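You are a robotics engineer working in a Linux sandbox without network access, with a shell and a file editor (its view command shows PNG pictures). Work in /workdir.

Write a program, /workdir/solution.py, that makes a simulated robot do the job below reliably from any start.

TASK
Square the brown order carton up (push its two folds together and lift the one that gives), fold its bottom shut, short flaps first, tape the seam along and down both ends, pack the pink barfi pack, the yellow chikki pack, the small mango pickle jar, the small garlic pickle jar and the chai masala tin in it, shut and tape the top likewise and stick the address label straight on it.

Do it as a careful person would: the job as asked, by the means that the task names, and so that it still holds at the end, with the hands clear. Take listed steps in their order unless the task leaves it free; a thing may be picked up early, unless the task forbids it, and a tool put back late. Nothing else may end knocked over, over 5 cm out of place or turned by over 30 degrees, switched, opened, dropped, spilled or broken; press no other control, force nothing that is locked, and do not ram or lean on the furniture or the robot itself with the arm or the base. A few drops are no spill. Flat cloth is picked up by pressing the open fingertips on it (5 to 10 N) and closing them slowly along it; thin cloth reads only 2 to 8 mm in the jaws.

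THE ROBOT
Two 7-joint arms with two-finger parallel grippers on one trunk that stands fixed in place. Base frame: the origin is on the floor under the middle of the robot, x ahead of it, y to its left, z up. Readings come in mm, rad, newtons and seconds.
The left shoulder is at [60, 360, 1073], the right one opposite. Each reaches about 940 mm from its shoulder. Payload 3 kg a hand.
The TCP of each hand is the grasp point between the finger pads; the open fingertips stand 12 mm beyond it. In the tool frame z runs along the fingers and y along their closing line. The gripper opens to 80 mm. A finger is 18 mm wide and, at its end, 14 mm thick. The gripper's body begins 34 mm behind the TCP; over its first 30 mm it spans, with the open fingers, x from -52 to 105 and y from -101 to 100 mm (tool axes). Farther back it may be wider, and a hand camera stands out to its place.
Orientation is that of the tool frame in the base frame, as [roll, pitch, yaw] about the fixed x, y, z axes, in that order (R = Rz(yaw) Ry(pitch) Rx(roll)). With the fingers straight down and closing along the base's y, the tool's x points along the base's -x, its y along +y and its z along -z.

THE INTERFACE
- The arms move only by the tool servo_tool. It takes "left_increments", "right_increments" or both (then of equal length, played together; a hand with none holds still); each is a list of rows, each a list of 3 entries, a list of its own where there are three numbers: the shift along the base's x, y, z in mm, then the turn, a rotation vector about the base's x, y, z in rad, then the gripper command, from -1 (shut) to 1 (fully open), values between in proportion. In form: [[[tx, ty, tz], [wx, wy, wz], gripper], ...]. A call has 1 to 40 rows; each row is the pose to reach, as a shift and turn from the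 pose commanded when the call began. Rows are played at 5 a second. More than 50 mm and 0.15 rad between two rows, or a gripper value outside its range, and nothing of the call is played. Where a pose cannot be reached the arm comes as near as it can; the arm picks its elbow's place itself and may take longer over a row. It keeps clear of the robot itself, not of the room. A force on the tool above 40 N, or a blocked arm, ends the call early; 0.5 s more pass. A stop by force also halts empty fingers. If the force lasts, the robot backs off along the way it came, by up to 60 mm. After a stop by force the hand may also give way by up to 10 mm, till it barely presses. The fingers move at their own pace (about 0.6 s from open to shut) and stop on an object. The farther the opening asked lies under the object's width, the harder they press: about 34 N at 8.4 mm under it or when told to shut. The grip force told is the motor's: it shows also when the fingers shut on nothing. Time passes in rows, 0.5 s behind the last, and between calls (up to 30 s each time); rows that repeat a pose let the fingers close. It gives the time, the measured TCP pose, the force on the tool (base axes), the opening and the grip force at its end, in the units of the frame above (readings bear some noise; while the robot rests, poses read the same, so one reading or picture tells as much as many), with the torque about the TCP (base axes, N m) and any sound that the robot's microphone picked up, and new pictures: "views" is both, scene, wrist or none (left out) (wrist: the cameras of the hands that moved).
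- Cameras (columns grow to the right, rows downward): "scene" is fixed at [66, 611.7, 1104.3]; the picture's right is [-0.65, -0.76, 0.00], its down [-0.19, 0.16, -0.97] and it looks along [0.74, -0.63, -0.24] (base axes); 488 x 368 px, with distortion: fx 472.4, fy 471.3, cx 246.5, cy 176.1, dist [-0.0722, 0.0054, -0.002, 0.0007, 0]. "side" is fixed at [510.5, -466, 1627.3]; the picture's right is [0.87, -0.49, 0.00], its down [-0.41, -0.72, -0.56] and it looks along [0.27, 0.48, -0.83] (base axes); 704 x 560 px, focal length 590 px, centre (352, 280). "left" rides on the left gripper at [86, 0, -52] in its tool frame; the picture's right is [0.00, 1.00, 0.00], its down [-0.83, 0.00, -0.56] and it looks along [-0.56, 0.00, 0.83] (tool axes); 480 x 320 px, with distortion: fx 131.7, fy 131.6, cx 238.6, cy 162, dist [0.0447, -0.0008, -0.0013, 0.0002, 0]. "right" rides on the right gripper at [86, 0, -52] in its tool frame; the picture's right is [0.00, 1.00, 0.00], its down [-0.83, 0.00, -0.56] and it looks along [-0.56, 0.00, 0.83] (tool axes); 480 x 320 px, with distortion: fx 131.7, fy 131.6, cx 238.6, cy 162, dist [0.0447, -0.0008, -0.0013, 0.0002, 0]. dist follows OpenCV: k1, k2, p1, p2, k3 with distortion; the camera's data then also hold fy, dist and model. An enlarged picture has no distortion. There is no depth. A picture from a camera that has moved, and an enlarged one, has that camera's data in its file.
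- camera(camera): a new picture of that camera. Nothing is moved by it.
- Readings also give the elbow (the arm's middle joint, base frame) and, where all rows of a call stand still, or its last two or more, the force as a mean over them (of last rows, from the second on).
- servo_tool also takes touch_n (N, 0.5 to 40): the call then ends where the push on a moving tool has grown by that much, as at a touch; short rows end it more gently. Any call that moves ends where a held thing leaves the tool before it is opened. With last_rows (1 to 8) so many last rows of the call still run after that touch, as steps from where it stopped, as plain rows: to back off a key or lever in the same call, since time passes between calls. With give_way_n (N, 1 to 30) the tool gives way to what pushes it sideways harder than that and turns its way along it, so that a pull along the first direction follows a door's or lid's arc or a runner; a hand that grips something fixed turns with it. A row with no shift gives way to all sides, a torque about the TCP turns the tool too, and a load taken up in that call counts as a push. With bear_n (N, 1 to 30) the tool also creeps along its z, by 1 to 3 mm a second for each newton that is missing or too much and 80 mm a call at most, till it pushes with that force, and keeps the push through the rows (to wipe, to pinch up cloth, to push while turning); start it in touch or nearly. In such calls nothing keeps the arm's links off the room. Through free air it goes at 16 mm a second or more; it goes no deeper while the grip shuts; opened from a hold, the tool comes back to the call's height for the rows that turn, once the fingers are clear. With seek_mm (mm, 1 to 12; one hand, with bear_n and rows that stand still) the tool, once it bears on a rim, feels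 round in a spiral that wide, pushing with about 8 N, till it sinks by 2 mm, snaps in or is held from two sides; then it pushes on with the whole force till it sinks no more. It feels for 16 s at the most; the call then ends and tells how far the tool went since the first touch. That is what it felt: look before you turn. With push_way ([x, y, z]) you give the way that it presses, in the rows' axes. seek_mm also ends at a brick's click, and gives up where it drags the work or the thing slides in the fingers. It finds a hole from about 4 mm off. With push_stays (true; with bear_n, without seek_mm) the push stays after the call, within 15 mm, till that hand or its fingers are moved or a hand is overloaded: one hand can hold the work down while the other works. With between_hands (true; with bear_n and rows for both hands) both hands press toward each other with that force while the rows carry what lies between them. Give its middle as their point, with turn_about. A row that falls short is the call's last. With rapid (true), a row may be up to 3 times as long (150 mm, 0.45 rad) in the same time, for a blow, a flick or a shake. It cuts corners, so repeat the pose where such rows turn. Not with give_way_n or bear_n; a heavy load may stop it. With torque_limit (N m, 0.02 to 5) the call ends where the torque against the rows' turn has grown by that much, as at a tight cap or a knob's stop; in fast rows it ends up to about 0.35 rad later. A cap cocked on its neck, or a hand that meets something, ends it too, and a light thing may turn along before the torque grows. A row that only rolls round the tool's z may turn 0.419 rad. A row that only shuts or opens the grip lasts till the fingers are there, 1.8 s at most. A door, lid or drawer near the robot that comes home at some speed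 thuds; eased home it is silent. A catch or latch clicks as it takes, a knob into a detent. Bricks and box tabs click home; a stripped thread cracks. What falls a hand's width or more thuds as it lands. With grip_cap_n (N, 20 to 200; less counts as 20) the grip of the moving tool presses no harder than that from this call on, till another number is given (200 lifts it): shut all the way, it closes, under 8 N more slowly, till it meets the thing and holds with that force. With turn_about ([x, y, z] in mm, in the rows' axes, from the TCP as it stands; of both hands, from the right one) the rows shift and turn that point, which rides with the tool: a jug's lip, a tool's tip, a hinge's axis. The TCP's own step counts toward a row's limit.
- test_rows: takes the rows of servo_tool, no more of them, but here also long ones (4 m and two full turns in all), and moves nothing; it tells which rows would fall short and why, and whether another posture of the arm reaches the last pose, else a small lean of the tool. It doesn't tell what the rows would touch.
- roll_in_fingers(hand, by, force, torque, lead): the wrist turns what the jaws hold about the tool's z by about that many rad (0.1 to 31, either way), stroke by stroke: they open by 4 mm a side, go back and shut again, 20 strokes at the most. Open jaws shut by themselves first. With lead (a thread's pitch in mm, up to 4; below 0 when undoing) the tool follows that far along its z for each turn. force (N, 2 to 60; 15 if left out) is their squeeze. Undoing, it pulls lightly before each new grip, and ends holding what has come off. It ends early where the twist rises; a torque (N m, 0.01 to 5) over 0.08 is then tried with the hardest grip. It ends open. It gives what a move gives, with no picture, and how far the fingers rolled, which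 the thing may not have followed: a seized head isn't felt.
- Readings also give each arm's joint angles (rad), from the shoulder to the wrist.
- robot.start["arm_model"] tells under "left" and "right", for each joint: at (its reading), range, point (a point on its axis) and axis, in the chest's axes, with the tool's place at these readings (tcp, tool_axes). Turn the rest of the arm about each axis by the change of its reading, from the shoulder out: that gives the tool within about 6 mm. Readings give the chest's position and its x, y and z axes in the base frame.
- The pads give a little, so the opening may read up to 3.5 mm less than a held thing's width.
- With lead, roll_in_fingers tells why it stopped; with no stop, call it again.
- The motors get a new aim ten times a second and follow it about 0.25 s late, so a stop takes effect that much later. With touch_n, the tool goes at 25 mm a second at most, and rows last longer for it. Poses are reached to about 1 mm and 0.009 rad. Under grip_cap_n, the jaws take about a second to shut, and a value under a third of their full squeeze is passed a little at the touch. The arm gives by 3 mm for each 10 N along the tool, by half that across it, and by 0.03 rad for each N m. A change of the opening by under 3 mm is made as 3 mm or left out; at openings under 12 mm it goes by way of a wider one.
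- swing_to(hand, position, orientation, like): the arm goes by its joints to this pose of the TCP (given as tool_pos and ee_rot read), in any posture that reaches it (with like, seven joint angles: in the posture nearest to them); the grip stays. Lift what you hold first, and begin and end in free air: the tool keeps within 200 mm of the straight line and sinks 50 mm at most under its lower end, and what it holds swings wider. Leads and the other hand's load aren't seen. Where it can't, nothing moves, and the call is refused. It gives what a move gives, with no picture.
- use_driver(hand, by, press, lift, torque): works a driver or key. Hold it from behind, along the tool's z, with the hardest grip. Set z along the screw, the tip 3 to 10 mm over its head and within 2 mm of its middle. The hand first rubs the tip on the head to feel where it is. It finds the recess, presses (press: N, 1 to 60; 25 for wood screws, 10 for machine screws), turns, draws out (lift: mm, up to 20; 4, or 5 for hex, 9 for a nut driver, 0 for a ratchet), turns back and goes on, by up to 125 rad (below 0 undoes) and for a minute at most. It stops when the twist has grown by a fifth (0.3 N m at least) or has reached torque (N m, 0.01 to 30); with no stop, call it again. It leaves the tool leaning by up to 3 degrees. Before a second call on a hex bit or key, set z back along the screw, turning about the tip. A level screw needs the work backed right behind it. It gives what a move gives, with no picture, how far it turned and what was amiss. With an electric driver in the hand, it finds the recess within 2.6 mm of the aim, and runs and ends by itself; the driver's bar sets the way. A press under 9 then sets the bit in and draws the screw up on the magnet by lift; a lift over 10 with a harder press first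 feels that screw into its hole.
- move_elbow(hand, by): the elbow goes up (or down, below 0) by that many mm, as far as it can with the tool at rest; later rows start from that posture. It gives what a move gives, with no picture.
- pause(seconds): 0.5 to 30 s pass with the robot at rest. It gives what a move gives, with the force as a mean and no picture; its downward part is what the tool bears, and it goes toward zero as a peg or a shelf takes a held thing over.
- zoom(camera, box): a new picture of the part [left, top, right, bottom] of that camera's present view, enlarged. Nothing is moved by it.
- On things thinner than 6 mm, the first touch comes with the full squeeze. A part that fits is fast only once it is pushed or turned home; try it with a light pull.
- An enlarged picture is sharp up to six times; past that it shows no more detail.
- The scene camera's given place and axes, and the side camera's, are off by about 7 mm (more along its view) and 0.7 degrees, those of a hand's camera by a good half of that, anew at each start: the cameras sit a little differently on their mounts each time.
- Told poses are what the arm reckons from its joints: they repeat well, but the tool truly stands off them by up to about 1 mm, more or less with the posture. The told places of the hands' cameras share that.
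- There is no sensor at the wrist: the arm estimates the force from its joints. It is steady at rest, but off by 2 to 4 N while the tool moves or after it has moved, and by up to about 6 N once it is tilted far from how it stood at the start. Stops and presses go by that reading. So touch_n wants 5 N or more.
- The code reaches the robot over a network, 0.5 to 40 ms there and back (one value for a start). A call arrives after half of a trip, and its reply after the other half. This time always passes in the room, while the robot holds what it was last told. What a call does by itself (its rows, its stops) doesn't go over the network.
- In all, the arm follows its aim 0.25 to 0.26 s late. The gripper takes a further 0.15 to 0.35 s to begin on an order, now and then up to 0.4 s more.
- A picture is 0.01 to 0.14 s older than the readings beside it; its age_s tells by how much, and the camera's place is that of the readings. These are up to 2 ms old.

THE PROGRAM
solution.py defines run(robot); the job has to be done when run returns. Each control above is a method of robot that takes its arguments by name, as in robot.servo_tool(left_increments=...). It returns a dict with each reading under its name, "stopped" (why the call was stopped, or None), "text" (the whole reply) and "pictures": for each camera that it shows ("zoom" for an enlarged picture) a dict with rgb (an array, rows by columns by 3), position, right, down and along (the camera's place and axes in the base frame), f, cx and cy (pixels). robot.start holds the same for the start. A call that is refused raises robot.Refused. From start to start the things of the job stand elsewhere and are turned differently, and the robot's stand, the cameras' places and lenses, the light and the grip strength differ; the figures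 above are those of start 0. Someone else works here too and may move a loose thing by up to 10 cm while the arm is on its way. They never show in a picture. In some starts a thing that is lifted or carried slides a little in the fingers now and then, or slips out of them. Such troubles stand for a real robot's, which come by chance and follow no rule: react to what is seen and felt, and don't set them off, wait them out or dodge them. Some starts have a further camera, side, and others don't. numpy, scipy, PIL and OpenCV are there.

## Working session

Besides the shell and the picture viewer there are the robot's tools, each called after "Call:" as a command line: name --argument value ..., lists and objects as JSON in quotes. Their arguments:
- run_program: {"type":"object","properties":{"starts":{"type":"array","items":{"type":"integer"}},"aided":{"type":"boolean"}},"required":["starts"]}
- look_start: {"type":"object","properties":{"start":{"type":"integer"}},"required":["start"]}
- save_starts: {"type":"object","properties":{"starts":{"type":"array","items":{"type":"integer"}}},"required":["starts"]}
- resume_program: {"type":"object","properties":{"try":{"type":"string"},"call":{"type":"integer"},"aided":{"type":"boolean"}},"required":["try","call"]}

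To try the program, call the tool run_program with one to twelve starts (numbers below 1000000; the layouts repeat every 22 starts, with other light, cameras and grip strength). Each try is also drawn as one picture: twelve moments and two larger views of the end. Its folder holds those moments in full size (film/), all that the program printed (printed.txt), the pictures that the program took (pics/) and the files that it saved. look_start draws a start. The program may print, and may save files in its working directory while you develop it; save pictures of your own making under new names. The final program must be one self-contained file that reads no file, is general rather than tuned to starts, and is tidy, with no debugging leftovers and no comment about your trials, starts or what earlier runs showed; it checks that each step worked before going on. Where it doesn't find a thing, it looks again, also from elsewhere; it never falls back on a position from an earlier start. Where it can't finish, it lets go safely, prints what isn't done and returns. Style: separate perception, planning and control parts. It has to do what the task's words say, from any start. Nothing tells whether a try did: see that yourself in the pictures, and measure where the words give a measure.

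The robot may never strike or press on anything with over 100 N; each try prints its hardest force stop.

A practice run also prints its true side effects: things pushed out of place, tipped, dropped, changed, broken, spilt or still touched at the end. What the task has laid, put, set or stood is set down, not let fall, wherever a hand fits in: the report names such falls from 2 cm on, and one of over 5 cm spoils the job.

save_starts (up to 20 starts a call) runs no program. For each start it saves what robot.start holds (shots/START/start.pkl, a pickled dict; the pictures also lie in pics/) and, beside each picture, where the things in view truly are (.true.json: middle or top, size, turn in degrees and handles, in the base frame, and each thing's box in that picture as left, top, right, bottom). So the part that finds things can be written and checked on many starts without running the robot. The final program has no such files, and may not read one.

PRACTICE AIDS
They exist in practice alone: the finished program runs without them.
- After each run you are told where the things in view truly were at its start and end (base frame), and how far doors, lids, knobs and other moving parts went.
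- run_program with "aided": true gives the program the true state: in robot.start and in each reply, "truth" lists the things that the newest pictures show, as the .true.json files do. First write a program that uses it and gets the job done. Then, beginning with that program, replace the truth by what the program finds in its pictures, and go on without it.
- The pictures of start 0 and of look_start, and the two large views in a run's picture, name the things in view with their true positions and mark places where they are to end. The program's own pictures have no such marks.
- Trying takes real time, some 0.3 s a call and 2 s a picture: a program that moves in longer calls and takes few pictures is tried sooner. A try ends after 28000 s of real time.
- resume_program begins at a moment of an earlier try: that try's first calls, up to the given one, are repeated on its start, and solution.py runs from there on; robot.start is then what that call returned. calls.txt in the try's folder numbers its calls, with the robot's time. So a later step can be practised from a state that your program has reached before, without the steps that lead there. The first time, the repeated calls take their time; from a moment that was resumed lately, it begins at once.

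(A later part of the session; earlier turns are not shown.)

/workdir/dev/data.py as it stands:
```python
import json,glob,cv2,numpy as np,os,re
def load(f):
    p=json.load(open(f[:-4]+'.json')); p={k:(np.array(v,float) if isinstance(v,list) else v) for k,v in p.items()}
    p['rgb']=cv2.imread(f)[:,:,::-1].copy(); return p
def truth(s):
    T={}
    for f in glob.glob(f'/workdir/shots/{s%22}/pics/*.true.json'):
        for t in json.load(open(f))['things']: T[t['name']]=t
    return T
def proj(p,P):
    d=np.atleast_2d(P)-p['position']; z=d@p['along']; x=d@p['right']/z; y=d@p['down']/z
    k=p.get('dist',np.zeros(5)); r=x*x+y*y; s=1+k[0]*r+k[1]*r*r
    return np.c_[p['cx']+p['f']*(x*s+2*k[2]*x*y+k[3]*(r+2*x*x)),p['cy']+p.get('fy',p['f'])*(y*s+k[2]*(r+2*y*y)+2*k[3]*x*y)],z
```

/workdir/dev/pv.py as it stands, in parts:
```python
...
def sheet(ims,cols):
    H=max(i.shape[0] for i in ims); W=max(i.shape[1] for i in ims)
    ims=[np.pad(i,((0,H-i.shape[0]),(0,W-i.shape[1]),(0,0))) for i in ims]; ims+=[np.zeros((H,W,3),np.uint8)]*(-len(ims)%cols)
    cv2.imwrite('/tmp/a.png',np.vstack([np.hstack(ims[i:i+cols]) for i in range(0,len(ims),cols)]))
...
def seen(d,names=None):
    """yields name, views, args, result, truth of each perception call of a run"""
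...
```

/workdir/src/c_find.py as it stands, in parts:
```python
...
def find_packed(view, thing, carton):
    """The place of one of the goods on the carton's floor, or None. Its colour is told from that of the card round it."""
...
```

Call:
run_program --starts '[33,34,35,36,37,38,39,40,41]'

```text
start 33: the program ran to its end; ended at 1307 s after 581 calls; force stops 0; side effects: none; picture: runs/106_start33/film.png
truly, at the start (base frame, mm): brown order carton middle [696.0, 47.0, 742.0], turned -92.0 degrees; pink barfi pack middle [760.0, 356.0, 758.0], turned 24.0 degrees; brown order carton inside top [651.0, 49.0, 828.0], turned -92.0 degrees; yellow chikki pack middle [857.0, 216.0, 755.0], turned 0.0 degrees; small mango pickle jar middle [651.0, 247.0, 761.0], turned -72.0 degrees; small garlic pickle jar middle [603.0, 350.0, 761.0], turned -116.0 degrees; chai masala tin middle [763.0, 227.0, 761.0], turned -79.0 degrees; address label middle [799.0, -324.0, 815.0], turned -89.0 degrees; brown order carton back bottom flap middle [595.0, -118.0, 752.0], turned to 0.0 degrees (shut 90.0, open 0.0); brown order carton right bottom flap middle [597.0, -154.0, 745.0], turned to -0.0 degrees (shut 90.0, open 0.0); brown order carton back wall middle [689.0, -122.0, 752.0], turned to 178.0 degrees (shut 90.0, open 0.0); brown order carton right wall middle [687.0, -158.0, 745.0], turned to 2.0 degrees (shut 90.0, open 0.0); brown order carton left bottom flap middle [607.0, 86.0, 749.0], turned to 0.0 degrees (shut 90.0, open 0.0); brown order carton front bottom flap middle [602.0, 51.0, 742.0], turned to 0.0 degrees (shut 90.0, open 0.0); brown order carton back top flap middle [782.0, -126.0, 752.0], turned to 0.0 degrees (shut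 90.0, open 0.0); brown order carton right top flap middle [777.0, -161.0, 745.0], turned to -0.0 degrees (shut 90.0, open 0.0)
truly, at the end (base frame, mm): brown order carton middle [625.0, -136.0, 792.0], turned 155.0 degrees; pink barfi pack middle [756.0, -68.0, 765.0], turned -115.0 degrees; brown order carton inside top [661.0, -57.0, 748.0], turned 155.0 degrees; yellow chikki pack middle [673.0, -30.0, 758.0], turned -115.0 degrees; small mango pickle jar middle [589.0, 8.0, 769.0], turned 174.0 degrees; small garlic pickle jar middle [640.0, -100.0, 765.0], turned 129.0 degrees; chai masala tin middle [568.0, -44.0, 768.0], turned -16.0 degrees; address label middle [645.0, -95.0, 845.0], turned -115.0 degrees; brown order carton front top flap middle [643.0, -97.0, 843.0], turned to 90.1 degrees (shut 90.0, open 0.0); red tape gun middle [750.0, -457.0, 769.0], turned 1.0 degrees; brown order carton right top flap middle [590.0, -24.0, 839.0], turned to 89.9 degrees (shut 90.0, open 0.0); brown order carton right wall middle [551.0, -6.0, 792.0], turned to 89.8 degrees (shut 90.0, open 0.0); brown order carton back top flap middle [680.0, -17.0, 843.0], turned to 90.1 degrees (shut 90.0, open 0.0); brown order carton left top flap middle [733.0, -90.0, 839.0], turned to 89.9 degrees (shut 90.0, open 0.0); label feeder middle [825.0, -323.0, 777.0], turned -89.0 degrees; brown order carton back wall middle [698.0, 22.0, 792.0], turned to 90.2 degrees (shut 90.0, open 0.0)
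truly, parts that move: brown order carton back bottom flap turns from 90 (shut) to 0 (open) degrees: 0 at the start, 0 to 90.3 on the way, 90 at the end; brown order carton right bottom flap turns from 90 (shut) to 0 (open) degrees: -0 at the start, -0 to 115.5 on the way, 89.7 at the end; brown order carton back wall turns from 90 (shut) to 0 (open) degrees: 178 at the start, 47.4 to 178 on the way, 90.2 at the end; brown order carton right wall turns from 90 (shut) to 0 (open) degrees: 2 at the start, 2 to 132.6 on the way, 89.8 at the end; brown order carton left bottom flap turns from 90 (shut) to 0 (open) degrees: 0 at the start, 0 to 116.6 on the way, 89.7 at the end; brown order carton front bottom flap turns from 90 (shut) to 0 (open) degrees: 0 at the start, 0 to 90.3 on the way, 90 at the end; brown order carton back top flap turns from 90 (shut) to 0 (open) degrees: 0 at the start, 0 to 90.3 on the way, 90.1 at the end; brown order carton right top flap turns from 90 (shut) to 0 (open) degrees: -0 at the start, -0.9 to 114.2 on the way, 89.9 at the end

start 34: the program ran to its end; ended at 1281 s after 581 calls; force stops 0; side effects: none; picture: runs/106_start34/film.png
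truly, at the start (base frame, mm): brown order carton middle [695.0, 50.0, 742.0], turned -94.0 degrees; pink barfi pack middle [850.0, 358.0, 758.0], turned 2.0 degrees; brown order carton inside top [651.0, 53.0, 828.0], turned -94.0 degrees; yellow chikki pack middle [847.0, 236.0, 755.0], turned 12.0 degrees; small mango pickle jar middle [649.0, 247.0, 761.0], turned -85.0 degrees; small garlic pickle jar middle [734.0, 386.0, 761.0], turned -63.0 degrees; chai masala tin middle [735.0, 271.0, 761.0], turned -87.0 degrees; address label middle [854.0, -319.0, 815.0], turned -87.0 degrees; brown order carton back bottom flap middle [590.0, -113.0, 752.0], turned to 0.0 degrees (shut 90.0, open 0.0); brown order carton right bottom flap middle [591.0, -148.0, 745.0], turned to -0.0 degrees (shut 90.0, open 0.0); brown order carton back wall middle [683.0, -120.0, 752.0], turned to 178.0 degrees (shut 90.0, open 0.0); brown order carton right wall middle [681.0, -155.0, 745.0], turned to 2.0 degrees (shut 90.0, open 0.0); brown order carton front bottom flap middle [602.0, 57.0, 742.0], turned to 0.0 degrees (shut 90.0, open 0.0); brown order carton left bottom flap middle [608.0, 91.0, 749.0], turned to 0.0 degrees (shut 90.0, open 0.0); brown order carton left wall middle [698.0, 85.0, 749.0], turned to 2.0 degrees (shut 90.0, open 0.0); brown order carton back top flap middle [777.0, -126.0, 752.0], turned to 0.0 degrees (shut 90.0, open 0.0)
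truly, at the end (base frame, mm): brown order carton middle [634.0, -130.0, 792.0], turned 159.0 degrees; pink barfi pack middle [759.0, -54.0, 765.0], turned -112.0 degrees; brown order carton inside top [664.0, -49.0, 748.0], turned 159.0 degrees; yellow chikki pack middle [673.0, -21.0, 758.0], turned -111.0 degrees; small mango pickle jar middle [646.0, -92.0, 765.0], turned 165.0 degrees; small garlic pickle jar middle [590.0, 14.0, 769.0], turned -174.0 degrees; chai masala tin middle [569.0, -42.0, 768.0], turned -19.0 degrees; address label middle [649.0, -89.0, 845.0], turned -111.0 degrees; brown order carton front top flap middle [649.0, -89.0, 843.0], turned to 90.2 degrees (shut 90.0, open 0.0); brown order carton right top flap middle [591.0, -21.0, 839.0], turned to 89.9 degrees (shut 90.0, open 0.0); brown order carton back top flap middle [679.0, -7.0, 843.0], turned to 90.1 degrees (shut 90.0, open 0.0); brown order carton right wall middle [550.0, -5.0, 792.0], turned to 89.7 degrees (shut 90.0, open 0.0); red tape gun middle [768.0, -462.0, 769.0], turned -2.0 degrees; brown order carton back wall middle [694.0, 33.0, 792.0], turned to 90.3 degrees (shut 90.0, open 0.0); brown order carton left top flap middle [738.0, -76.0, 839.0], turned to 89.9 degrees (shut 90.0, open 0.0)
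truly, parts that move: brown order carton back bottom flap turns from 90 (shut) to 0 (open) degrees: 0 at the start, -0.1 to 90.3 on the way, 90 at the end; brown order carton right bottom flap turns from 90 (shut) to 0 (open) degrees: -0 at the start, -0 to 115.6 on the way, 89.7 at the end; brown order carton back wall turns from 90 (shut) to 0 (open) degrees: 178 at the start, 47.4 to 178 on the way, 90.3 at the end; brown order carton right wall turns from 90 (shut) to 0 (open) degrees: 2 at the start, 2 to 132.6 on the way, 89.7 at the end; brown order carton front bottom flap turns from 90 (shut) to 0 (open) degrees: 0 at the start, -0.1 to 90.3 on the way, 90 at the end; brown order carton left bottom flap turns from 90 (shut) to 0 (open) degrees: 0 at the start, 0 to 116.2 on the way, 89.7 at the end; brown order carton left wall turns from 90 (shut) to 0 (open) degrees: 2 at the start, 2 to 132.6 on the way, 89.7 at the end; brown order carton back top flap turns from 90 (shut) to 0 (open) degrees: 0 at the start, -0.3 to 90.3 on the way, 90.1 at the end

start 35: the program ran to its end; ended at 1367 s after 613 calls; force stops 0; side effects: none; picture: runs/106_start35/film.png
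truly, at the start (base frame, mm): brown order carton middle [710.0, 24.0, 742.0], turned -96.0 degrees; pink barfi pack middle [753.0, 374.0, 758.0], turned 1.0 degrees; brown order carton inside top [666.0, 28.0, 828.0], turned -96.0 degrees; yellow chikki pack middle [834.0, 284.0, 755.0], turned 3.0 degrees; small mango pickle jar middle [595.0, 234.0, 761.0], turned -70.0 degrees; small garlic pickle jar middle [627.0, 330.0, 761.0], turned -93.0 degrees; chai masala tin middle [681.0, 231.0, 761.0], turned -75.0 degrees; address label middle [884.0, -297.0, 815.0], turned -65.0 degrees; brown order carton back bottom flap middle [600.0, -136.0, 752.0], turned to 0.0 degrees (shut 90.0, open 0.0); brown order carton right bottom flap middle [601.0, -171.0, 745.0], turned to -0.0 degrees (shut 90.0, open 0.0); brown order carton back wall middle [693.0, -145.0, 752.0], turned to 178.0 degrees (shut 90.0, open 0.0); brown order carton front bottom flap middle [617.0, 33.0, 742.0], turned to 0.0 degrees (shut 90.0, open 0.0); brown order carton right wall middle [690.0, -180.0, 745.0], turned to 2.0 degrees (shut 90.0, open 0.0); brown order carton left bottom flap middle [624.0, 68.0, 749.0], turned to 0.0 degrees (shut 90.0, open 0.0); brown order carton left wall middle [714.0, 59.0, 749.0], turned to 2.0 degrees (shut 90.0, open 0.0); brown order carton back top flap middle [787.0, -154.0, 752.0], turned to 0.0 degrees (shut 90.0, open 0.0)
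truly, at the end (base frame, mm): brown order carton middle [637.0, -131.0, 792.0], turned 158.0 degrees; pink barfi pack middle [763.0, -57.0, 765.0], turned -112.0 degrees; brown order carton inside top [668.0, -50.0, 748.0], turned 158.0 degrees; yellow chikki pack middle [682.0, -25.0, 758.0], turned 68.0 degrees; small mango pickle jar middle [653.0, -97.0, 765.0], turned 178.0 degrees; small garlic pickle jar middle [594.0, 12.0, 769.0], turned 150.0 degrees; chai masala tin middle [574.0, -43.0, 768.0], turned -7.0 degrees; address label middle [656.0, -92.0, 845.0], turned -112.0 degrees; brown order carton front top flap middle [652.0, -91.0, 843.0], turned to 90.2 degrees (shut 90.0, open 0.0); brown order carton right top flap middle [595.0, -21.0, 839.0], turned to 89.9 degrees (shut 90.0, open 0.0); brown order carton right wall middle [555.0, -5.0, 792.0], turned to 89.7 degrees (shut 90.0, open 0.0); brown order carton back top flap middle [684.0, -9.0, 843.0], turned to 90.1 degrees (shut 90.0, open 0.0); red tape gun middle [768.0, -481.0, 769.0], turned 9.0 degrees; brown order carton back wall middle [700.0, 31.0, 792.0], turned to 90.3 degrees (shut 90.0, open 0.0); brown order carton left top flap middle [741.0, -79.0, 839.0], turned to 89.9 degrees (shut 90.0, open 0.0)
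truly, parts that move: brown order carton back bottom flap turns from 90 (shut) to 0 (open) degrees: 0 at the start, -0.1 to 90.3 on the way, 90 at the end; brown order carton right bottom flap turns from 90 (shut) to 0 (open) degrees: -0 at the start, -0 to 115.5 on the way, 89.7 at the end; brown order carton back wall turns from 90 (shut) to 0 (open) degrees: 178 at the start, 47.5 to 178 on the way, 90.3 at the end; brown order carton front bottom flap turns from 90 (shut) to 0 (open) degrees: 0 at the start, -0.1 to 90.3 on the way, 90 at the end; brown order carton right wall turns from 90 (shut) to 0 (open) degrees: 2 at the start, 2 to 132.5 on the way, 89.7 at the end; brown order carton left bottom flap turns from 90 (shut) to 0 (open) degrees: 0 at the start, 0 to 115.9 on the way, 89.7 at the end; brown order carton left wall turns from 90 (shut) to 0 (open) degrees: 2 at the start, 2 to 132.5 on the way, 89.7 at the end; brown order carton back top flap turns from 90 (shut) to 0 (open) degrees: 0 at the start, -0.3 to 90.3 on the way, 90.1 at the end
Trouble in trying to pack the goods: stopped in row 24 (left hand): the held thing left the tool; the commanded pose is now the measured one
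Trouble in trying to pack the goods: stopped in row 3 (left hand): the held thing left the tool; the commanded pose is now the measured one

start 36: the program ran to its end; ended at 1299 s after 577 calls; force stops 0; side effects: none; picture: runs/106_start36/film.png
truly, at the start (base frame, mm): brown order carton middle [670.0, 40.0, 742.0], turned -95.0 degrees; pink barfi pack middle [765.0, 390.0, 758.0], turned 9.0 degrees; brown order carton inside top [626.0, 43.0, 828.0], turned -95.0 degrees; yellow chikki pack middle [862.0, 247.0, 755.0], turned -30.0 degrees; small mango pickle jar middle [655.0, 231.0, 761.0], turned -119.0 degrees; small garlic pickle jar middle [607.0, 332.0, 761.0], turned -91.0 degrees; chai masala tin middle [747.0, 222.0, 761.0], turned -95.0 degrees; address label middle [884.0, -292.0, 815.0], turned -72.0 degrees; brown order carton back bottom flap middle [563.0, -122.0, 752.0], turned to 0.0 degrees (shut 90.0, open 0.0); brown order carton right bottom flap middle [564.0, -157.0, 745.0], turned to -0.0 degrees (shut 90.0, open 0.0); brown order carton front bottom flap middle [577.0, 47.0, 742.0], turned to 0.0 degrees (shut 90.0, open 0.0); brown order carton left bottom flap middle [584.0, 82.0, 749.0], turned to 0.0 degrees (shut 90.0, open 0.0); brown order carton back wall middle [656.0, -130.0, 752.0], turned to 178.0 degrees (shut 90.0, open 0.0); brown order carton right wall middle [653.0, -165.0, 745.0], turned to 2.0 degrees (shut 90.0, open 0.0); brown order carton left wall middle [673.0, 75.0, 749.0], turned to 2.0 degrees (shut 90.0, open 0.0)
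truly, at the end (base frame, mm): brown order carton middle [619.0, -132.0, 792.0], turned 156.0 degrees; pink barfi pack middle [748.0, -63.0, 765.0], turned -115.0 degrees; brown order carton inside top [654.0, -52.0, 748.0], turned 156.0 degrees; yellow chikki pack middle [665.0, -26.0, 758.0], turned -113.0 degrees; small mango pickle jar middle [579.0, 10.0, 769.0], turned 130.0 degrees; small garlic pickle jar middle [632.0, -97.0, 765.0], turned 156.0 degrees; chai masala tin middle [557.0, -41.0, 768.0], turned -33.0 degrees; address label middle [640.0, -93.0, 845.0], turned -114.0 degrees; brown order carton front top flap middle [636.0, -92.0, 843.0], turned to 90.2 degrees (shut 90.0, open 0.0); brown order carton right top flap middle [581.0, -21.0, 839.0], turned to 89.9 degrees (shut 90.0, open 0.0); brown order carton right wall middle [542.0, -3.0, 792.0], turned to 89.8 degrees (shut 90.0, open 0.0); brown order carton back top flap middle [671.0, -12.0, 843.0], turned to 90.1 degrees (shut 90.0, open 0.0); brown order carton back wall middle [688.0, 27.0, 792.0], turned to 90.2 degrees (shut 90.0, open 0.0); red tape gun middle [778.0, -483.0, 769.0], turned -6.0 degrees; brown order carton left top flap middle [725.0, -84.0, 839.0], turned to 89.9 degrees (shut 90.0, open 0.0)
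truly, parts that move: brown order carton back bottom flap turns from 90 (shut) to 0 (open) degrees: 0 at the start, -0.3 to 90.3 on the way, 90 at the end; brown order carton right bottom flap turns from 90 (shut) to 0 (open) degrees: -0 at the start, -0 to 115.6 on the way, 89.7 at the end; brown order carton front bottom flap turns from 90 (shut) to 0 (open) degrees: 0 at the start, -0.3 to 90.3 on the way, 90 at the end; brown order carton left bottom flap turns from 90 (shut) to 0 (open) degrees: 0 at the start, 0 to 115.8 on the way, 89.7 at the end; brown order carton back wall turns from 90 (shut) to 0 (open) degrees: 178 at the start, 47.8 to 178 on the way, 90.2 at the end; brown order carton right wall turns from 90 (shut) to 0 (open) degrees: 2 at the start, 2 to 132.2 on the way, 89.8 at the end; brown order carton left wall turns from 90 (shut) to 0 (open) degrees: 2 at the start, 2 to 132.2 on the way, 89.8 at the end; brown order carton back top flap turns from 90 (shut) to 0 (open) degrees: 0 at the start, -0.3 to 90.3 on the way, 90.1 at the end

start 37: the program ran to its end; ended at 1489 s after 726 calls; force stops 0; side effects: none; picture: runs/106_start37/film.png
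truly, at the start (base frame, mm): brown order carton middle [676.0, 76.0, 742.0], turned -83.0 degrees; pink barfi pack middle [895.0, 333.0, 758.0], turned 31.0 degrees; brown order carton inside top [632.0, 70.0, 828.0], turned -83.0 degrees; yellow chikki pack middle [888.0, 210.0, 755.0], turned -22.0 degrees; small mango pickle jar middle [697.0, 245.0, 761.0], turned -86.0 degrees; small garlic pickle jar middle [769.0, 398.0, 761.0], turned -120.0 degrees; chai masala tin middle [787.0, 261.0, 761.0], turned -90.0 degrees; address label middle [958.0, -291.0, 815.0], turned -88.0 degrees; brown order carton back bottom flap middle [605.0, -105.0, 752.0], turned to 0.0 degrees (shut 90.0, open 0.0); brown order carton right bottom flap middle [613.0, -139.0, 745.0], turned to -0.0 degrees (shut 90.0, open 0.0); brown order carton front bottom flap middle [583.0, 64.0, 742.0], turned to 0.0 degrees (shut 90.0, open 0.0); brown order carton left bottom flap middle [582.0, 99.0, 749.0], turned to 0.0 degrees (shut 90.0, open 0.0); brown order carton back wall middle [698.0, -93.0, 752.0], turned to 178.0 degrees (shut 90.0, open 0.0); brown order carton right wall middle [702.0, -128.0, 745.0], turned to 2.0 degrees (shut 90.0, open 0.0); brown order carton left wall middle [672.0, 111.0, 749.0], turned to 2.0 degrees (shut 90.0, open 0.0); brown order carton back top flap middle [791.0, -81.0, 752.0], turned to 0.0 degrees (shut 90.0, open 0.0)
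truly, at the end (base frame, mm): brown order carton middle [629.0, -142.0, 792.0], turned 156.0 degrees; pink barfi pack middle [758.0, -76.0, 765.0], turned -115.0 degrees; brown order carton inside top [665.0, -63.0, 748.0], turned 156.0 degrees; yellow chikki pack middle [677.0, -37.0, 758.0], turned -115.0 degrees; small mango pickle jar middle [645.0, -109.0, 765.0], turned 160.0 degrees; small garlic pickle jar middle [592.0, 0.0, 769.0], turned 129.0 degrees; chai masala tin middle [570.0, -53.0, 768.0], turned -23.0 degrees; address label middle [958.0, -291.0, 815.0], turned -88.0 degrees; brown order carton front top flap middle [629.0, -142.0, 886.0], turned to -0.2 degrees (shut 90.0, open 0.0); brown order carton right top flap middle [552.0, -12.0, 882.0], turned to -1.1 degrees (shut 90.0, open 0.0); brown order carton back top flap middle [699.0, 16.0, 886.0], turned to 1.1 degrees (shut 90.0, open 0.0); brown order carton left top flap middle [776.0, -113.0, 882.0], turned to -1.5 degrees (shut 90.0, open 0.0); brown order carton right wall middle [553.0, -12.0, 792.0], turned to 89.7 degrees (shut 90.0, open 0.0); brown order carton back wall middle [700.0, 17.0, 792.0], turned to 90.3 degrees (shut 90.0, open 0.0)
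truly, parts that move: brown order carton back bottom flap turns from 90 (shut) to 0 (open) degrees: 0 at the start, -0.1 to 90.3 on the way, 90 at the end; brown order carton right bottom flap turns from 90 (shut) to 0 (open) degrees: -0 at the start, -0 to 116.2 on the way, 89.7 at the end; brown order carton front bottom flap turns from 90 (shut) to 0 (open) degrees: 0 at the start, -0.1 to 90.3 on the way, 90 at the end; brown order carton left bottom flap turns from 90 (shut) to 0 (open) degrees: 0 at the start, 0 to 116.2 on the way, 89.7 at the end; brown order carton back wall turns from 90 (shut) to 0 (open) degrees: 178 at the start, 47.2 to 178 on the way, 90.3 at the end; brown order carton right wall turns from 90 (shut) to 0 (open) degrees: 2 at the start, 2 to 132.8 on the way, 89.7 at the end; brown order carton left wall turns from 90 (shut) to 0 (open) degrees: 2 at the start, 2 to 132.8 on the way, 89.7 at the end; brown order carton back top flap turns from 90 (shut) to 0 (open) degrees: 0 at the start, -0.2 to 4.4 on the way, 1.1 at the end
Trouble in trying to pack the goods: stopped in row 4 (left hand): the held thing left the tool; the commanded pose is now the measured one
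Trouble in trying to pack the goods: the mango pickle jar isn't in the carton
Trouble in trying to pack the goods: the mango pickle jar isn't to be seen
Trouble in trying to pack the goods: the mango pickle jar isn't to be seen
Trouble in trying to pack the goods: the mango pickle jar isn't to be seen
Trouble in trying to pack the goods: the mango pickle jar isn't to be seen
Trouble in trying to pack the goods: the mango pickle jar isn't to be seen
Trouble in trying to pack the goods: the mango pickle jar isn't to be seen
Not done: pack the goods; fold the top's short flaps; fold the top's long flaps; tape the top; put the tape gun back; stick the label on; smooth the label; bring the hands clear

start 38: the program ran to its end; ended at 1480 s after 679 calls; force stops 0; side effects: none; picture: runs/106_start38/film.png
truly, at the start (base frame, mm): brown order carton middle [673.0, 57.0, 742.0], turned -73.0 degrees; pink barfi pack middle [772.0, 389.0, 758.0], turned 25.0 degrees; brown order carton inside top [630.0, 44.0, 828.0], turned -73.0 degrees; yellow chikki pack middle [855.0, 193.0, 755.0], turned -18.0 degrees; small mango pickle jar middle [607.0, 256.0, 761.0], turned -101.0 degrees; small garlic pickle jar middle [658.0, 376.0, 761.0], turned -59.0 degrees; chai masala tin middle [702.0, 258.0, 761.0], turned -53.0 degrees; address label middle [763.0, -310.0, 815.0], turned -87.0 degrees; brown order carton back bottom flap middle [633.0, -133.0, 752.0], turned to 0.0 degrees (shut 90.0, open 0.0); brown order carton right bottom flap middle [647.0, -166.0, 745.0], turned to -0.0 degrees (shut 90.0, open 0.0); brown order carton back wall middle [723.0, -106.0, 752.0], turned to 178.0 degrees (shut 90.0, open 0.0); label feeder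 middle [789.0, -309.0, 777.0], turned -87.0 degrees; brown order carton back top flap middle [812.0, -78.0, 752.0], turned to 0.0 degrees (shut 90.0, open 0.0); brown order carton front bottom flap middle [583.0, 29.0, 742.0], turned to 0.0 degrees (shut 90.0, open 0.0); brown order carton left bottom flap middle [576.0, 64.0, 749.0], turned to 0.0 degrees (shut 90.0, open 0.0); brown order carton left wall middle [662.0, 90.0, 749.0], turned to 2.0 degrees (shut 90.0, open 0.0)
truly, at the end (base frame, mm): brown order carton middle [628.0, -125.0, 792.0], turned 160.0 degrees; pink barfi pack middle [754.0, -49.0, 765.0], turned 69.0 degrees; brown order carton inside top [658.0, -44.0, 748.0], turned 160.0 degrees; yellow chikki pack middle [667.0, -19.0, 758.0], turned -110.0 degrees; small mango pickle jar middle [640.0, -92.0, 765.0], turned 150.0 degrees; small garlic pickle jar middle [581.0, 16.0, 769.0], turned -174.0 degrees; chai masala tin middle [563.0, -39.0, 768.0], turned 17.0 degrees; address label middle [646.0, -85.0, 845.0], turned -111.0 degrees; brown order carton front top flap middle [643.0, -85.0, 843.0], turned to 90.2 degrees (shut 90.0, open 0.0); brown order carton right top flap middle [584.0, -16.0, 839.0], turned to 89.9 degrees (shut 90.0, open 0.0); label feeder middle [789.0, -309.0, 777.0], turned -87.0 degrees; brown order carton back top flap middle [673.0, -3.0, 843.0], turned to 90.1 degrees (shut 90.0, open 0.0); brown order carton right wall middle [544.0, -1.0, 792.0], turned to 89.8 degrees (shut 90.0, open 0.0); brown order carton back wall middle [688.0, 38.0, 792.0], turned to 90.2 degrees (shut 90.0, open 0.0); brown order carton left top flap middle [732.0, -71.0, 839.0], turned to 89.9 degrees (shut 90.0, open 0.0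)
truly, parts that move: brown order carton back bottom flap turns from 90 (shut) to 0 (open) degrees: 0 at the start, -0.1 to 90.3 on the way, 90 at the end; brown order carton right bottom flap turns from 90 (shut) to 0 (open) degrees: -0 at the start, -0 to 115.6 on the way, 89.7 at the end; brown order carton back wall turns from 90 (shut) to 0 (open) degrees: 178 at the start, 48 to 178 on the way, 90.2 at the end; brown order carton back top flap turns from 90 (shut) to 0 (open) degrees: 0 at the start, -0.6 to 90.3 on the way, 90.1 at the end; brown order carton front bottom flap turns from 90 (shut) to 0 (open) degrees: 0 at the start, -0.2 to 90.3 on the way, 90 at the end; brown order carton left bottom flap turns from 90 (shut) to 0 (open) degrees: 0 at the start, 0 to 116.5 on the way, 89.7 at the end; brown order carton left wall turns from 90 (shut) to 0 (open) degrees: 2 at the start, 2 to 132 on the way, 89.8 at the end; brown order carton front top flap turns from 90 (shut) to 0 (open) degrees: 0 at the start, 0 to 90.3 on the way, 90.2 at the end
Trouble in trying to square the carton up: there is no room for the hands
Trouble in trying to tape the bottom: stopped in row 8 (right hand): the held thing left the tool; the commanded pose is now the measured one
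Trouble in trying to pack the goods: stopped in row 10 (left hand): the held thing left the tool; the commanded pose is now the measured one

start 39: the program ran to its end; ended at 1308 s after 598 calls; force stops 0; side effects: none; picture: runs/106_start39/film.png
truly, at the start (base frame, mm): brown order carton middle [668.0, 33.0, 742.0], turned -89.0 degrees; pink barfi pack middle [786.0, 374.0, 758.0], turned 15.0 degrees; brown order carton inside top [623.0, 33.0, 828.0], turned -89.0 degrees; yellow chikki pack middle [866.0, 164.0, 755.0], turned 2.0 degrees; small mango pickle jar middle [664.0, 232.0, 761.0], turned -110.0 degrees; small garlic pickle jar middle [678.0, 326.0, 761.0], turned -112.0 degrees; chai masala tin middle [766.0, 249.0, 761.0], turned -77.0 degrees; address label middle [881.0, -273.0, 815.0], turned -108.0 degrees; brown order carton back bottom flap middle [577.0, -138.0, 752.0], turned to 0.0 degrees (shut 90.0, open 0.0); brown order carton right bottom flap middle [582.0, -173.0, 745.0], turned to -0.0 degrees (shut 90.0, open 0.0); brown order carton back wall middle [671.0, -136.0, 752.0], turned to 178.0 degrees (shut 90.0, open 0.0); brown order carton right wall middle [671.0, -172.0, 745.0], turned to 2.0 degrees (shut 90.0, open 0.0); brown order carton front bottom flap middle [574.0, 32.0, 742.0], turned to 0.0 degrees (shut 90.0, open 0.0); brown order carton back top flap middle [765.0, -135.0, 752.0], turned to 0.0 degrees (shut 90.0, open 0.0); brown order carton right top flap middle [761.0, -170.0, 745.0], turned to -0.0 degrees (shut 90.0, open 0.0); brown order carton left bottom flap middle [577.0, 67.0, 749.0], turned to 0.0 degrees (shut 90.0, open 0.0)
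truly, at the end (base frame, mm): brown order carton middle [608.0, -139.0, 792.0], turned 155.0 degrees; pink barfi pack middle [739.0, -73.0, 765.0], turned -114.0 degrees; brown order carton inside top [645.0, -61.0, 748.0], turned 155.0 degrees; yellow chikki pack middle [657.0, -35.0, 758.0], turned -115.0 degrees; small mango pickle jar middle [625.0, -105.0, 765.0], turned 135.0 degrees; small garlic pickle jar middle [572.0, 5.0, 769.0], turned 130.0 degrees; chai masala tin middle [552.0, -46.0, 768.0], turned -17.0 degrees; address label middle [631.0, -101.0, 845.0], turned -115.0 degrees; brown order carton front top flap middle [626.0, -100.0, 843.0], turned to 90.2 degrees (shut 90.0, open 0.0); brown order carton right top flap middle [573.0, -27.0, 839.0], turned to 89.9 degrees (shut 90.0, open 0.0); brown order carton left top flap middle [716.0, -94.0, 839.0], turned to 89.9 degrees (shut 90.0, open 0.0); brown order carton right wall middle [534.0, -9.0, 792.0], turned to 89.8 degrees (shut 90.0, open 0.0); brown order carton back top flap middle [663.0, -21.0, 843.0], turned to 90.1 degrees (shut 90.0, open 0.0); red tape gun middle [757.0, -514.0, 769.0], turned 8.0 degrees; brown order carton back wall middle [681.0, 18.0, 792.0], turned to 90.2 degrees (shut 90.0, open 0.0)
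truly, parts that move: brown order carton back bottom flap turns from 90 (shut) to 0 (open) degrees: 0 at the start, -0.4 to 90.3 on the way, 90 at the end; brown order carton right bottom flap turns from 90 (shut) to 0 (open) degrees: -0 at the start, -0 to 115.5 on the way, 89.7 at the end; brown order carton back wall turns from 90 (shut) to 0 (open) degrees: 178 at the start, 48 to 178 on the way, 90.2 at the end; brown order carton right wall turns from 90 (shut) to 0 (open) degrees: 2 at the start, 2 to 132 on the way, 89.8 at the end; brown order carton front bottom flap turns from 90 (shut) to 0 (open) degrees: 0 at the start, -0.5 to 90.3 on the way, 90 at the end; brown order carton back top flap turns from 90 (shut) to 0 (open) degrees: 0 at the start, 0 to 90.3 on the way, 90.1 at the end; brown order carton right top flap turns from 90 (shut) to 0 (open) degrees: -0 at the start, -0.9 to 113.3 on the way, 89.9 at the end; brown order carton left bottom flap turns from 90 (shut) to 0 (open) degrees: 0 at the start, 0 to 115 on the way, 89.7 at the end
Trouble in trying to pack the goods: the chikki pack has been moved

start 40: the program ran to its end; ended at 1422 s after 645 calls; force stops 0; side effects: none; picture: runs/106_start40/film.png
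truly, at the start (base frame, mm): brown order carton middle [721.0, 49.0, 742.0], turned -96.0 degrees; pink barfi pack middle [762.0, 328.0, 758.0], turned -18.0 degrees; brown order carton inside top [676.0, 54.0, 828.0], turned -96.0 degrees; yellow chikki pack middle [885.0, 264.0, 755.0], turned 29.0 degrees; small mango pickle jar middle [636.0, 245.0, 761.0], turned -109.0 degrees; small garlic pickle jar middle [616.0, 360.0, 761.0], turned -112.0 degrees; chai masala tin middle [735.0, 230.0, 761.0], turned -99.0 degrees; address label middle [895.0, -228.0, 815.0], turned -109.0 degrees; brown order carton back bottom flap middle [611.0, -110.0, 752.0], turned to 0.0 degrees (shut 90.0, open 0.0); brown order carton right bottom flap middle [611.0, -146.0, 745.0], turned to -0.0 degrees (shut 90.0, open 0.0); brown order carton back wall middle [704.0, -120.0, 752.0], turned to 178.0 degrees (shut 90.0, open 0.0); brown order carton right wall middle [701.0, -155.0, 745.0], turned to 2.0 degrees (shut 90.0, open 0.0); brown order carton front bottom flap middle [627.0, 59.0, 742.0], turned to 0.0 degrees (shut 90.0, open 0.0); brown order carton left bottom flap middle [635.0, 93.0, 749.0], turned to 0.0 degrees (shut 90.0, open 0.0); brown order carton back top flap middle [797.0, -129.0, 752.0], turned to 0.0 degrees (shut 90.0, open 0.0); brown order carton right top flap middle [790.0, -163.0, 745.0], turned to -0.0 degrees (shut 90.0, open 0.0)
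truly, at the end (base frame, mm): brown order carton middle [644.0, -108.0, 792.0], turned 165.0 degrees; pink barfi pack middle [762.0, -19.0, 765.0], turned -105.0 degrees; brown order carton inside top [667.0, -24.0, 748.0], turned 165.0 degrees; yellow chikki pack middle [676.0, 3.0, 758.0], turned -105.0 degrees; small mango pickle jar middle [587.0, 30.0, 769.0], turned 142.0 degrees; small garlic pickle jar middle [654.0, -70.0, 765.0], turned 142.0 degrees; chai masala tin middle [572.0, -26.0, 768.0], turned -24.0 degrees; address label middle [658.0, -66.0, 845.0], turned -105.0 degrees; brown order carton right top flap middle [591.0, -4.0, 839.0], turned to 89.9 degrees (shut 90.0, open 0.0); brown order carton back top flap middle [678.0, 18.0, 843.0], turned to 90.1 degrees (shut 90.0, open 0.0); brown order carton right wall middle [549.0, 8.0, 792.0], turned to 89.9 degrees (shut 90.0, open 0.0); brown order carton back wall middle [689.0, 60.0, 792.0], turned to 90.1 degrees (shut 90.0, open 0.0); brown order carton front top flap middle [655.0, -66.0, 843.0], turned to 90.2 degrees (shut 90.0, open 0.0)
truly, parts that move: brown order carton back bottom flap turns from 90 (shut) to 0 (open) degrees: 0 at the start, 0 to 90.3 on the way, 90 at the end; brown order carton right bottom flap turns from 90 (shut) to 0 (open) degrees: -0 at the start, -0 to 115.4 on the way, 89.7 at the end; brown order carton back wall turns from 90 (shut) to 0 (open) degrees: 178 at the start, 47.4 to 178 on the way, 90.1 at the end; brown order carton right wall turns from 90 (shut) to 0 (open) degrees: 2 at the start, 2 to 132.6 on the way, 89.9 at the end; brown order carton front bottom flap turns from 90 (shut) to 0 (open) degrees: 0 at the start, -0.1 to 90.3 on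 the way, 90 at the end; brown order carton left bottom flap turns from 90 (shut) to 0 (open) degrees: 0 at the start, 0 to 116 on the way, 89.7 at the end; brown order carton back top flap turns from 90 (shut) to 0 (open) degrees: 0 at the start, -1.2 to 90.3 on the way, 90.1 at the end; brown order carton right top flap turns from 90 (shut) to 0 (open) degrees: -0 at the start, -0.9 to 113.9 on the way, 89.9 at the end
Trouble in trying to tape the bottom: the tape didn't take on the far end

start 41: the program ran to its end; ended at 1425 s after 647 calls; force stops 0; side effects: none; picture: runs/106_start41/film.png
truly, at the start (base frame, mm): brown order carton middle [702.0, 31.0, 742.0], turned -82.0 degrees; pink barfi pack middle [843.0, 391.0, 758.0], turned -33.0 degrees; brown order carton inside top [658.0, 25.0, 828.0], turned -82.0 degrees; yellow chikki pack middle [895.0, 162.0, 755.0], turned 12.0 degrees; small mango pickle jar middle [686.0, 226.0, 761.0], turned -101.0 degrees; small garlic pickle jar middle [694.0, 366.0, 761.0], turned -64.0 degrees; chai masala tin middle [782.0, 261.0, 761.0], turned -66.0 degrees; address label middle [831.0, -318.0, 815.0], turned -76.0 degrees; brown order carton back bottom flap middle [634.0, -151.0, 752.0], turned to 0.0 degrees (shut 90.0, open 0.0); brown order carton right bottom flap middle [643.0, -185.0, 745.0], turned to -0.0 degrees (shut 90.0, open 0.0); brown order carton back wall middle [727.0, -137.0, 752.0], turned to 178.0 degrees (shut 90.0, open 0.0); brown order carton right wall middle [732.0, -172.0, 745.0], turned to 2.0 degrees (shut 90.0, open 0.0); brown order carton front bottom flap middle [609.0, 17.0, 742.0], turned to 0.0 degrees (shut 90.0, open 0.0); brown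 order carton left bottom flap middle [608.0, 53.0, 749.0], turned to 0.0 degrees (shut 90.0, open 0.0); brown order carton back top flap middle [820.0, -124.0, 752.0], turned to 0.0 degrees (shut 90.0, open 0.0); brown order carton left wall middle [697.0, 66.0, 749.0], turned to 2.0 degrees (shut 90.0, open 0.0)
truly, at the end (base frame, mm): brown order carton middle [628.0, -136.0, 792.0], turned 156.0 degrees; pink barfi pack middle [758.0, -67.0, 765.0], turned -114.0 degrees; brown order carton inside top [663.0, -57.0, 748.0], turned 156.0 degrees; yellow chikki pack middle [676.0, -31.0, 758.0], turned -114.0 degrees; small mango pickle jar middle [644.0, -101.0, 765.0], turned 146.0 degrees; small garlic pickle jar middle [590.0, 9.0, 769.0], turned -177.0 degrees; chai masala tin middle [566.0, -46.0, 768.0], turned 3.0 degrees; address label middle [650.0, -98.0, 845.0], turned -114.0 degrees; brown order carton front top flap middle [646.0, -96.0, 843.0], turned to 90.1 degrees (shut 90.0, open 0.0); brown order carton right top flap middle [591.0, -24.0, 839.0], turned to 89.9 degrees (shut 90.0, open 0.0); brown order carton right wall middle [551.0, -7.0, 792.0], turned to 89.6 degrees (shut 90.0, open 0.0); brown order carton back top flap middle [680.0, -16.0, 843.0], turned to 90.1 degrees (shut 90.0, open 0.0); brown order carton left top flap middle [735.0, -88.0, 839.0], turned to 89.9 degrees (shut 90.0, open 0.0); brown order carton back wall middle [697.0, 23.0, 792.0], turned to 90.4 degrees (shut 90.0, open 0.0)
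truly, parts that move: brown order carton back bottom flap turns from 90 (shut) to 0 (open) degrees: 0 at the start, 0 to 90.3 on the way, 90 at the end; brown order carton right bottom flap turns from 90 (shut) to 0 (open) degrees: -0 at the start, -0 to 115.6 on the way, 89.7 at the end; brown order carton back wall turns from 90 (shut) to 0 (open) degrees: 178 at the start, 47.8 to 178 on the way, 90.4 at the end; brown order carton right wall turns from 90 (shut) to 0 (open) degrees: 2 at the start, 2 to 132.2 on the way, 89.6 at the end; brown order carton front bottom flap turns from 90 (shut) to 0 (open) degrees: 0 at the start, -0.2 to 90.3 on the way, 90 at the end; brown order carton left bottom flap turns from 90 (shut) to 0 (open) degrees: 0 at the start, 0 to 115.2 on the way, 89.7 at the end; brown order carton back top flap turns from 90 (shut) to 0 (open) degrees: 0 at the start, 0 to 90.3 on the way, 90.1 at the end; brown order carton left wall turns from 90 (shut) to 0 (open) degrees: 2 at the start, 2 to 132.2 on the way, 89.6 at the end
```

```bash
cd /workdir/dev; for s in 35 37 38; do echo "--- $s"; grep -B2 -A1 "left the tool" ../runs/106_start$s/log.txt | grep -v '^!!' | cut -c1-140; done; echo; grep -n "mango" ../runs/106_start37/log.txt | cut -c1-150 | head -20
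```

```text
--- 35
#304 t718 take>pick l[832.6 283.4 827. ] F[ 2.4  1.5 -1.8] w49.6 
#305 t720 travel>lift l[827.  283.1 990.2] F[ 0.9  0.1 -2.8] w49.6 
#306 t725 set_in>travel l[748.1 124.9 989.6] F[ 2.1 -0.5 -2. ] w25.4 heard: thud stopped in row 24 (left hand): the held thing left the tool
#307 t727 let_go>wait l[748.1 125.  989.6] F[ 1.3 -0.1 -1. ] w0.0 r[ 520.  -380.1 1080.4] F[0.8 0.  2.6] w40.0 
--
#334 t776 pick>descend l[751.8 133.  765.9] F[ 1.8  0.7 -0.2] w71.9 
#335 t778 seize>grip l[751.9 133.  766. ] F[1.3 0.1 0.1] w49.6 g29.1 
#336 t780 take>pick l[751.6 133.3 826.3] F[ 0.3 -0.3 -1.8] w8.1 stopped in row 3 (left hand): the held thing left the tool; the commanded po
#337 t781 let_go>wait l[751.6 133.2 826.3] F[ 1.7 -0.7 -2.9] w0.0 r[ 520.1 -380.  1079.8] F[0.1 1.2 1.9] w40.0 
--- 37
#313 t714 seize>grip l[780.5 360.4 769.6] F[0.9 2.1 0.9] w54.9 g32.8 
#314 t716 take>pick l[780.4 360.5 830.3] F[ 1.1  1.9 -0.6] w54.9 
#315 t717 travel>lift l[780.6 360.6 963.9] F[ 1.2  1.6 -0.7] w0.0 heard: thud stopped in row 4 (left hand): the held thing left the tool; th
#316 t719 let_go>wait l[780.7 360.6 963.8] F[ 1.2  2.6 -0.6] w0.0 r[ 519.5 -379.8 1080.1] F[-0.4  0.  -1.6] w39.9 
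--- 38
#162 t412 tape>take_gun r[ 805.1 -508.3  766.4] F[ 0.  -0.1 -1.4] w26.9 
#163 t413 seize>grip r[ 805.4 -508.1  766.9] F[ 0.5 -0.8 -1.4] w21.9 g28.5 M[-0.13, 0.0, -0.12] 
#164 t415 take_gun>lift r[ 805.1 -508.5  898.3] F[-0.5 -0.1 -0.7] w0.0 stopped in row 8 (right hand): the held thing left the tool; the comm
#165 t417 let_go>wait l[592.  -35.7 940.3] F[-2.5  0.4 24.1] w78.9 r[ 805.4 -508.4  898.3] F[-0.3  0.  -0.8] w0.0 
--
#353 t801 take>pick l[769.2 389.6 829.5] F[ 0.4 -0.6 -2.3] w55.0 
#354 t802 travel>lift l[768.9 389.7 989.1] F[ 2.8  0.1 -1.6] w55.0 
#355 t805 set_in>travel l[749.9 286.8 990. ] F[-0.5  1.1  0.7] w44.9 heard: thud stopped in row 10 (left hand): the held thing left the tool
#356 t806 let_go>wait l[749.9 286.9 990.2] F[-0.1  0.8  1. ] w0.0 r[ 519.8 -379.8 1079.9] F[-0.3  0.4 -1.2] w39.8 

8:  find_thing mango pickle jar -> (695.6,244.5,0.0) |  | pics [11, 12, 14, 15] 0.1s
15:  plan_packing -> [[chai masala tin [54. 54. 42.](787.4,262.6,0.0) Slot(x=-17, side=-1, lean=0)] [garlic pickle jar [54. 54. 43.](769.5,398.9,0.0) 
424:  find_thing mango pickle jar [54. 54. 43.](695.6,244.5,0.0) -> (695.5,245.7,0.0) |  | pics [410] 0.0s
427:  find_thing mango pickle jar [54. 54. 43.](695.5,245.7,0.0) -> (698.0,245.0,0.0) |  | pics [412] 0.0s
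444:  find_packed mango pickle jar [54. 54. 43.](695.5,245.7,0.0) -> None |  | pics [430] 0.0s
445:  find_packed mango pickle jar [43. 54. 54.](695.5,245.7,0.0) -> None |  | pics [430] 0.0s
446:!! the mango pickle jar isn't in the carton
462:  find_packed mango pickle jar [54. 54. 43.](695.5,245.7,0.0) -> None |  | pics [444] 0.0s
463:  find_packed mango pickle jar [43. 54. 54.](695.5,245.7,0.0) -> None |  | pics [444] 0.0s
469:  find_fallen mango pickle jar [54. 54. 43.](695.5,245.7,0.0) -> None |  | pics [446, 449, 452] 0.6s
476:  find_fallen mango pickle jar [54. 54. 43.](695.5,245.7,0.0) -> None |  | pics [455, 458, 461] 0.6s
481:  find_fallen mango pickle jar [54. 54. 43.](695.5,245.7,0.0) -> None |  | pics [464, 466, 468] 0.5s
485:  find_fallen mango pickle jar [54. 54. 43.](695.5,245.7,0.0) -> None |  | pics [470, 472, 474] 0.6s
489:  find_fallen mango pickle jar [54. 54. 43.](695.5,245.7,0.0) -> None |  | pics [476, 478, 480] 0.8s
490:!! the mango pickle jar isn't to be seen
504:  find_packed mango pickle jar [54. 54. 43.](695.5,245.7,0.0) -> None |  | pics [492] 0.0s
505:  find_packed mango pickle jar [43. 54. 54.](695.5,245.7,0.0) -> None |  | pics [492] 0.0s
511:  find_fallen mango pickle jar [54. 54. 43.](695.5,245.7,0.0) -> None |  | pics [494, 497, 500] 0.5s
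518:  find_fallen mango pickle jar [54. 54. 43.](695.5,245.7,0.0) -> None |  | pics [503, 506, 509] 0.6s
523:  find_fallen mango pickle jar [54. 54. 43.](695.5,245.7,0.0) -> None |  | pics [512, 514, 516] 0.4s
```

```bash
cd /workdir/dev; cat > y4.py <<'E'
from pv import *
from multiprocessing import Pool
import sys
def one(d):
    o=[]; S={}
    real=search
    def spy(*a): r=real(*a); S['s']=r[1]; return r
    globals()['search']=spy
    for name,views,a,r,T in seen(d,['find_packed']):
        if a[0].is_tipped: continue
        n=find_packed(views[0],*a); o.append((a[0].name[:5],S['s']))
        if 'mango' in a[0].name and '106_start37' in d and len(o)<7:
            v=views[0]; sheet([cv2.resize(x[60:230,150:330],None,fx=3,fy=3,interpolation=cv2.INTER_CUBIC) for x in (v.rgb[:,:,::-1].astype(np.uint8),np.dstack([v.maps['orange']*255]*3).astype(np.uint8))],2)
    globals()['search']=real
    return d[-11:]+' '+' '.join(f'{n}{s:.2f}' for n,s in o[:8])
with Pool(4) as p: print(*p.map(one,sorted(glob.glob('/workdir/runs/095*')+glob.glob('/workdir/runs/106*'))),sep='\n')
E
python3 y4.py
```

```text
multiprocessing.pool.RemoteTraceback: 
"""
Traceback (most recent call last):
  File "/workdir/dev/y4.py", line 11, in one
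    n=find_packed(views[0],*a); o.append((a[0].name[:5],S['s']))
                                                        ~^^^^^
KeyError: 's'
"""

The above exception was the direct cause of the following exception:

Traceback (most recent call last):
  File "/workdir/dev/y4.py", line 16, in <module>
    with Pool(4) as p: print(*p.map(one,sorted(glob.glob('/workdir/runs/095*')+glob.glob('/workdir/runs/106*'))),sep='\n')
                              ~~~~~^^^^^^^^^^^^^^^^^^^^^^^^^^^^^^^^^^^^^^^^^^^^^^^^^^^^^^^^^^^^^^^^^^^^^^^^^^^^^
KeyError: 's'
```

View /tmp/a.png

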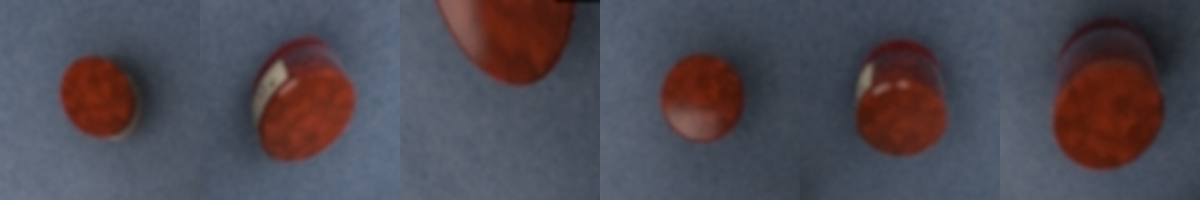

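```bash
cd /workdir/dev; sed -i "s/globals()\['search'\]/find_packed.__globals__['search']/" y4.py; python3 y4.py
```

```text
095_start27 chai 0.84 mango0.92 barfi1.00 chikk0.87 garli1.00
095_start28 chai 0.83 garli0.98 barfi1.00 chikk0.82 mango0.85
095_start29 chai 0.89 garli0.94 barfi1.00 chikk0.87 mango0.82
095_start30 chai 0.91 mango0.80 barfi1.00 chikk0.15 chikk0.17 chikk0.20 chikk0.15 chikk0.17
095_start31 chai 0.82 mango0.96 barfi1.00 chikk0.95 garli1.00
095_start32 chai 0.92 mango0.98 barfi1.00 chikk0.98 garli1.00
106_start33 chai 0.87 mango0.91 barfi1.00 chikk0.96 garli1.00
106_start34 chai 1.00 garli0.96 barfi1.00 chikk0.85 mango0.72
106_start35 chai 0.80 garli1.00 barfi0.99 chikk0.20 chikk0.26 chikk0.87 mango0.82
106_start36 chai 0.84 mango0.92 barfi1.00 chikk0.90 garli1.00
106_start37 chai 1.00 garli0.80 barfi0.13 barfi1.00 chikk0.78 mango0.54 mango0.55 mango0.54
106_start38 chai 0.87 garli0.98 barfi0.00 barfi1.00 chikk0.84 mango0.82
106_start39 chai 0.93 garli0.84 barfi1.00 chikk0.84 mango0.76
106_start40 chai 0.94 mango0.82 barfi1.00 chikk0.80 garli1.00
106_start41 chai 0.88 garli1.00 barfi1.00 chikk0.83 mango0.85
```

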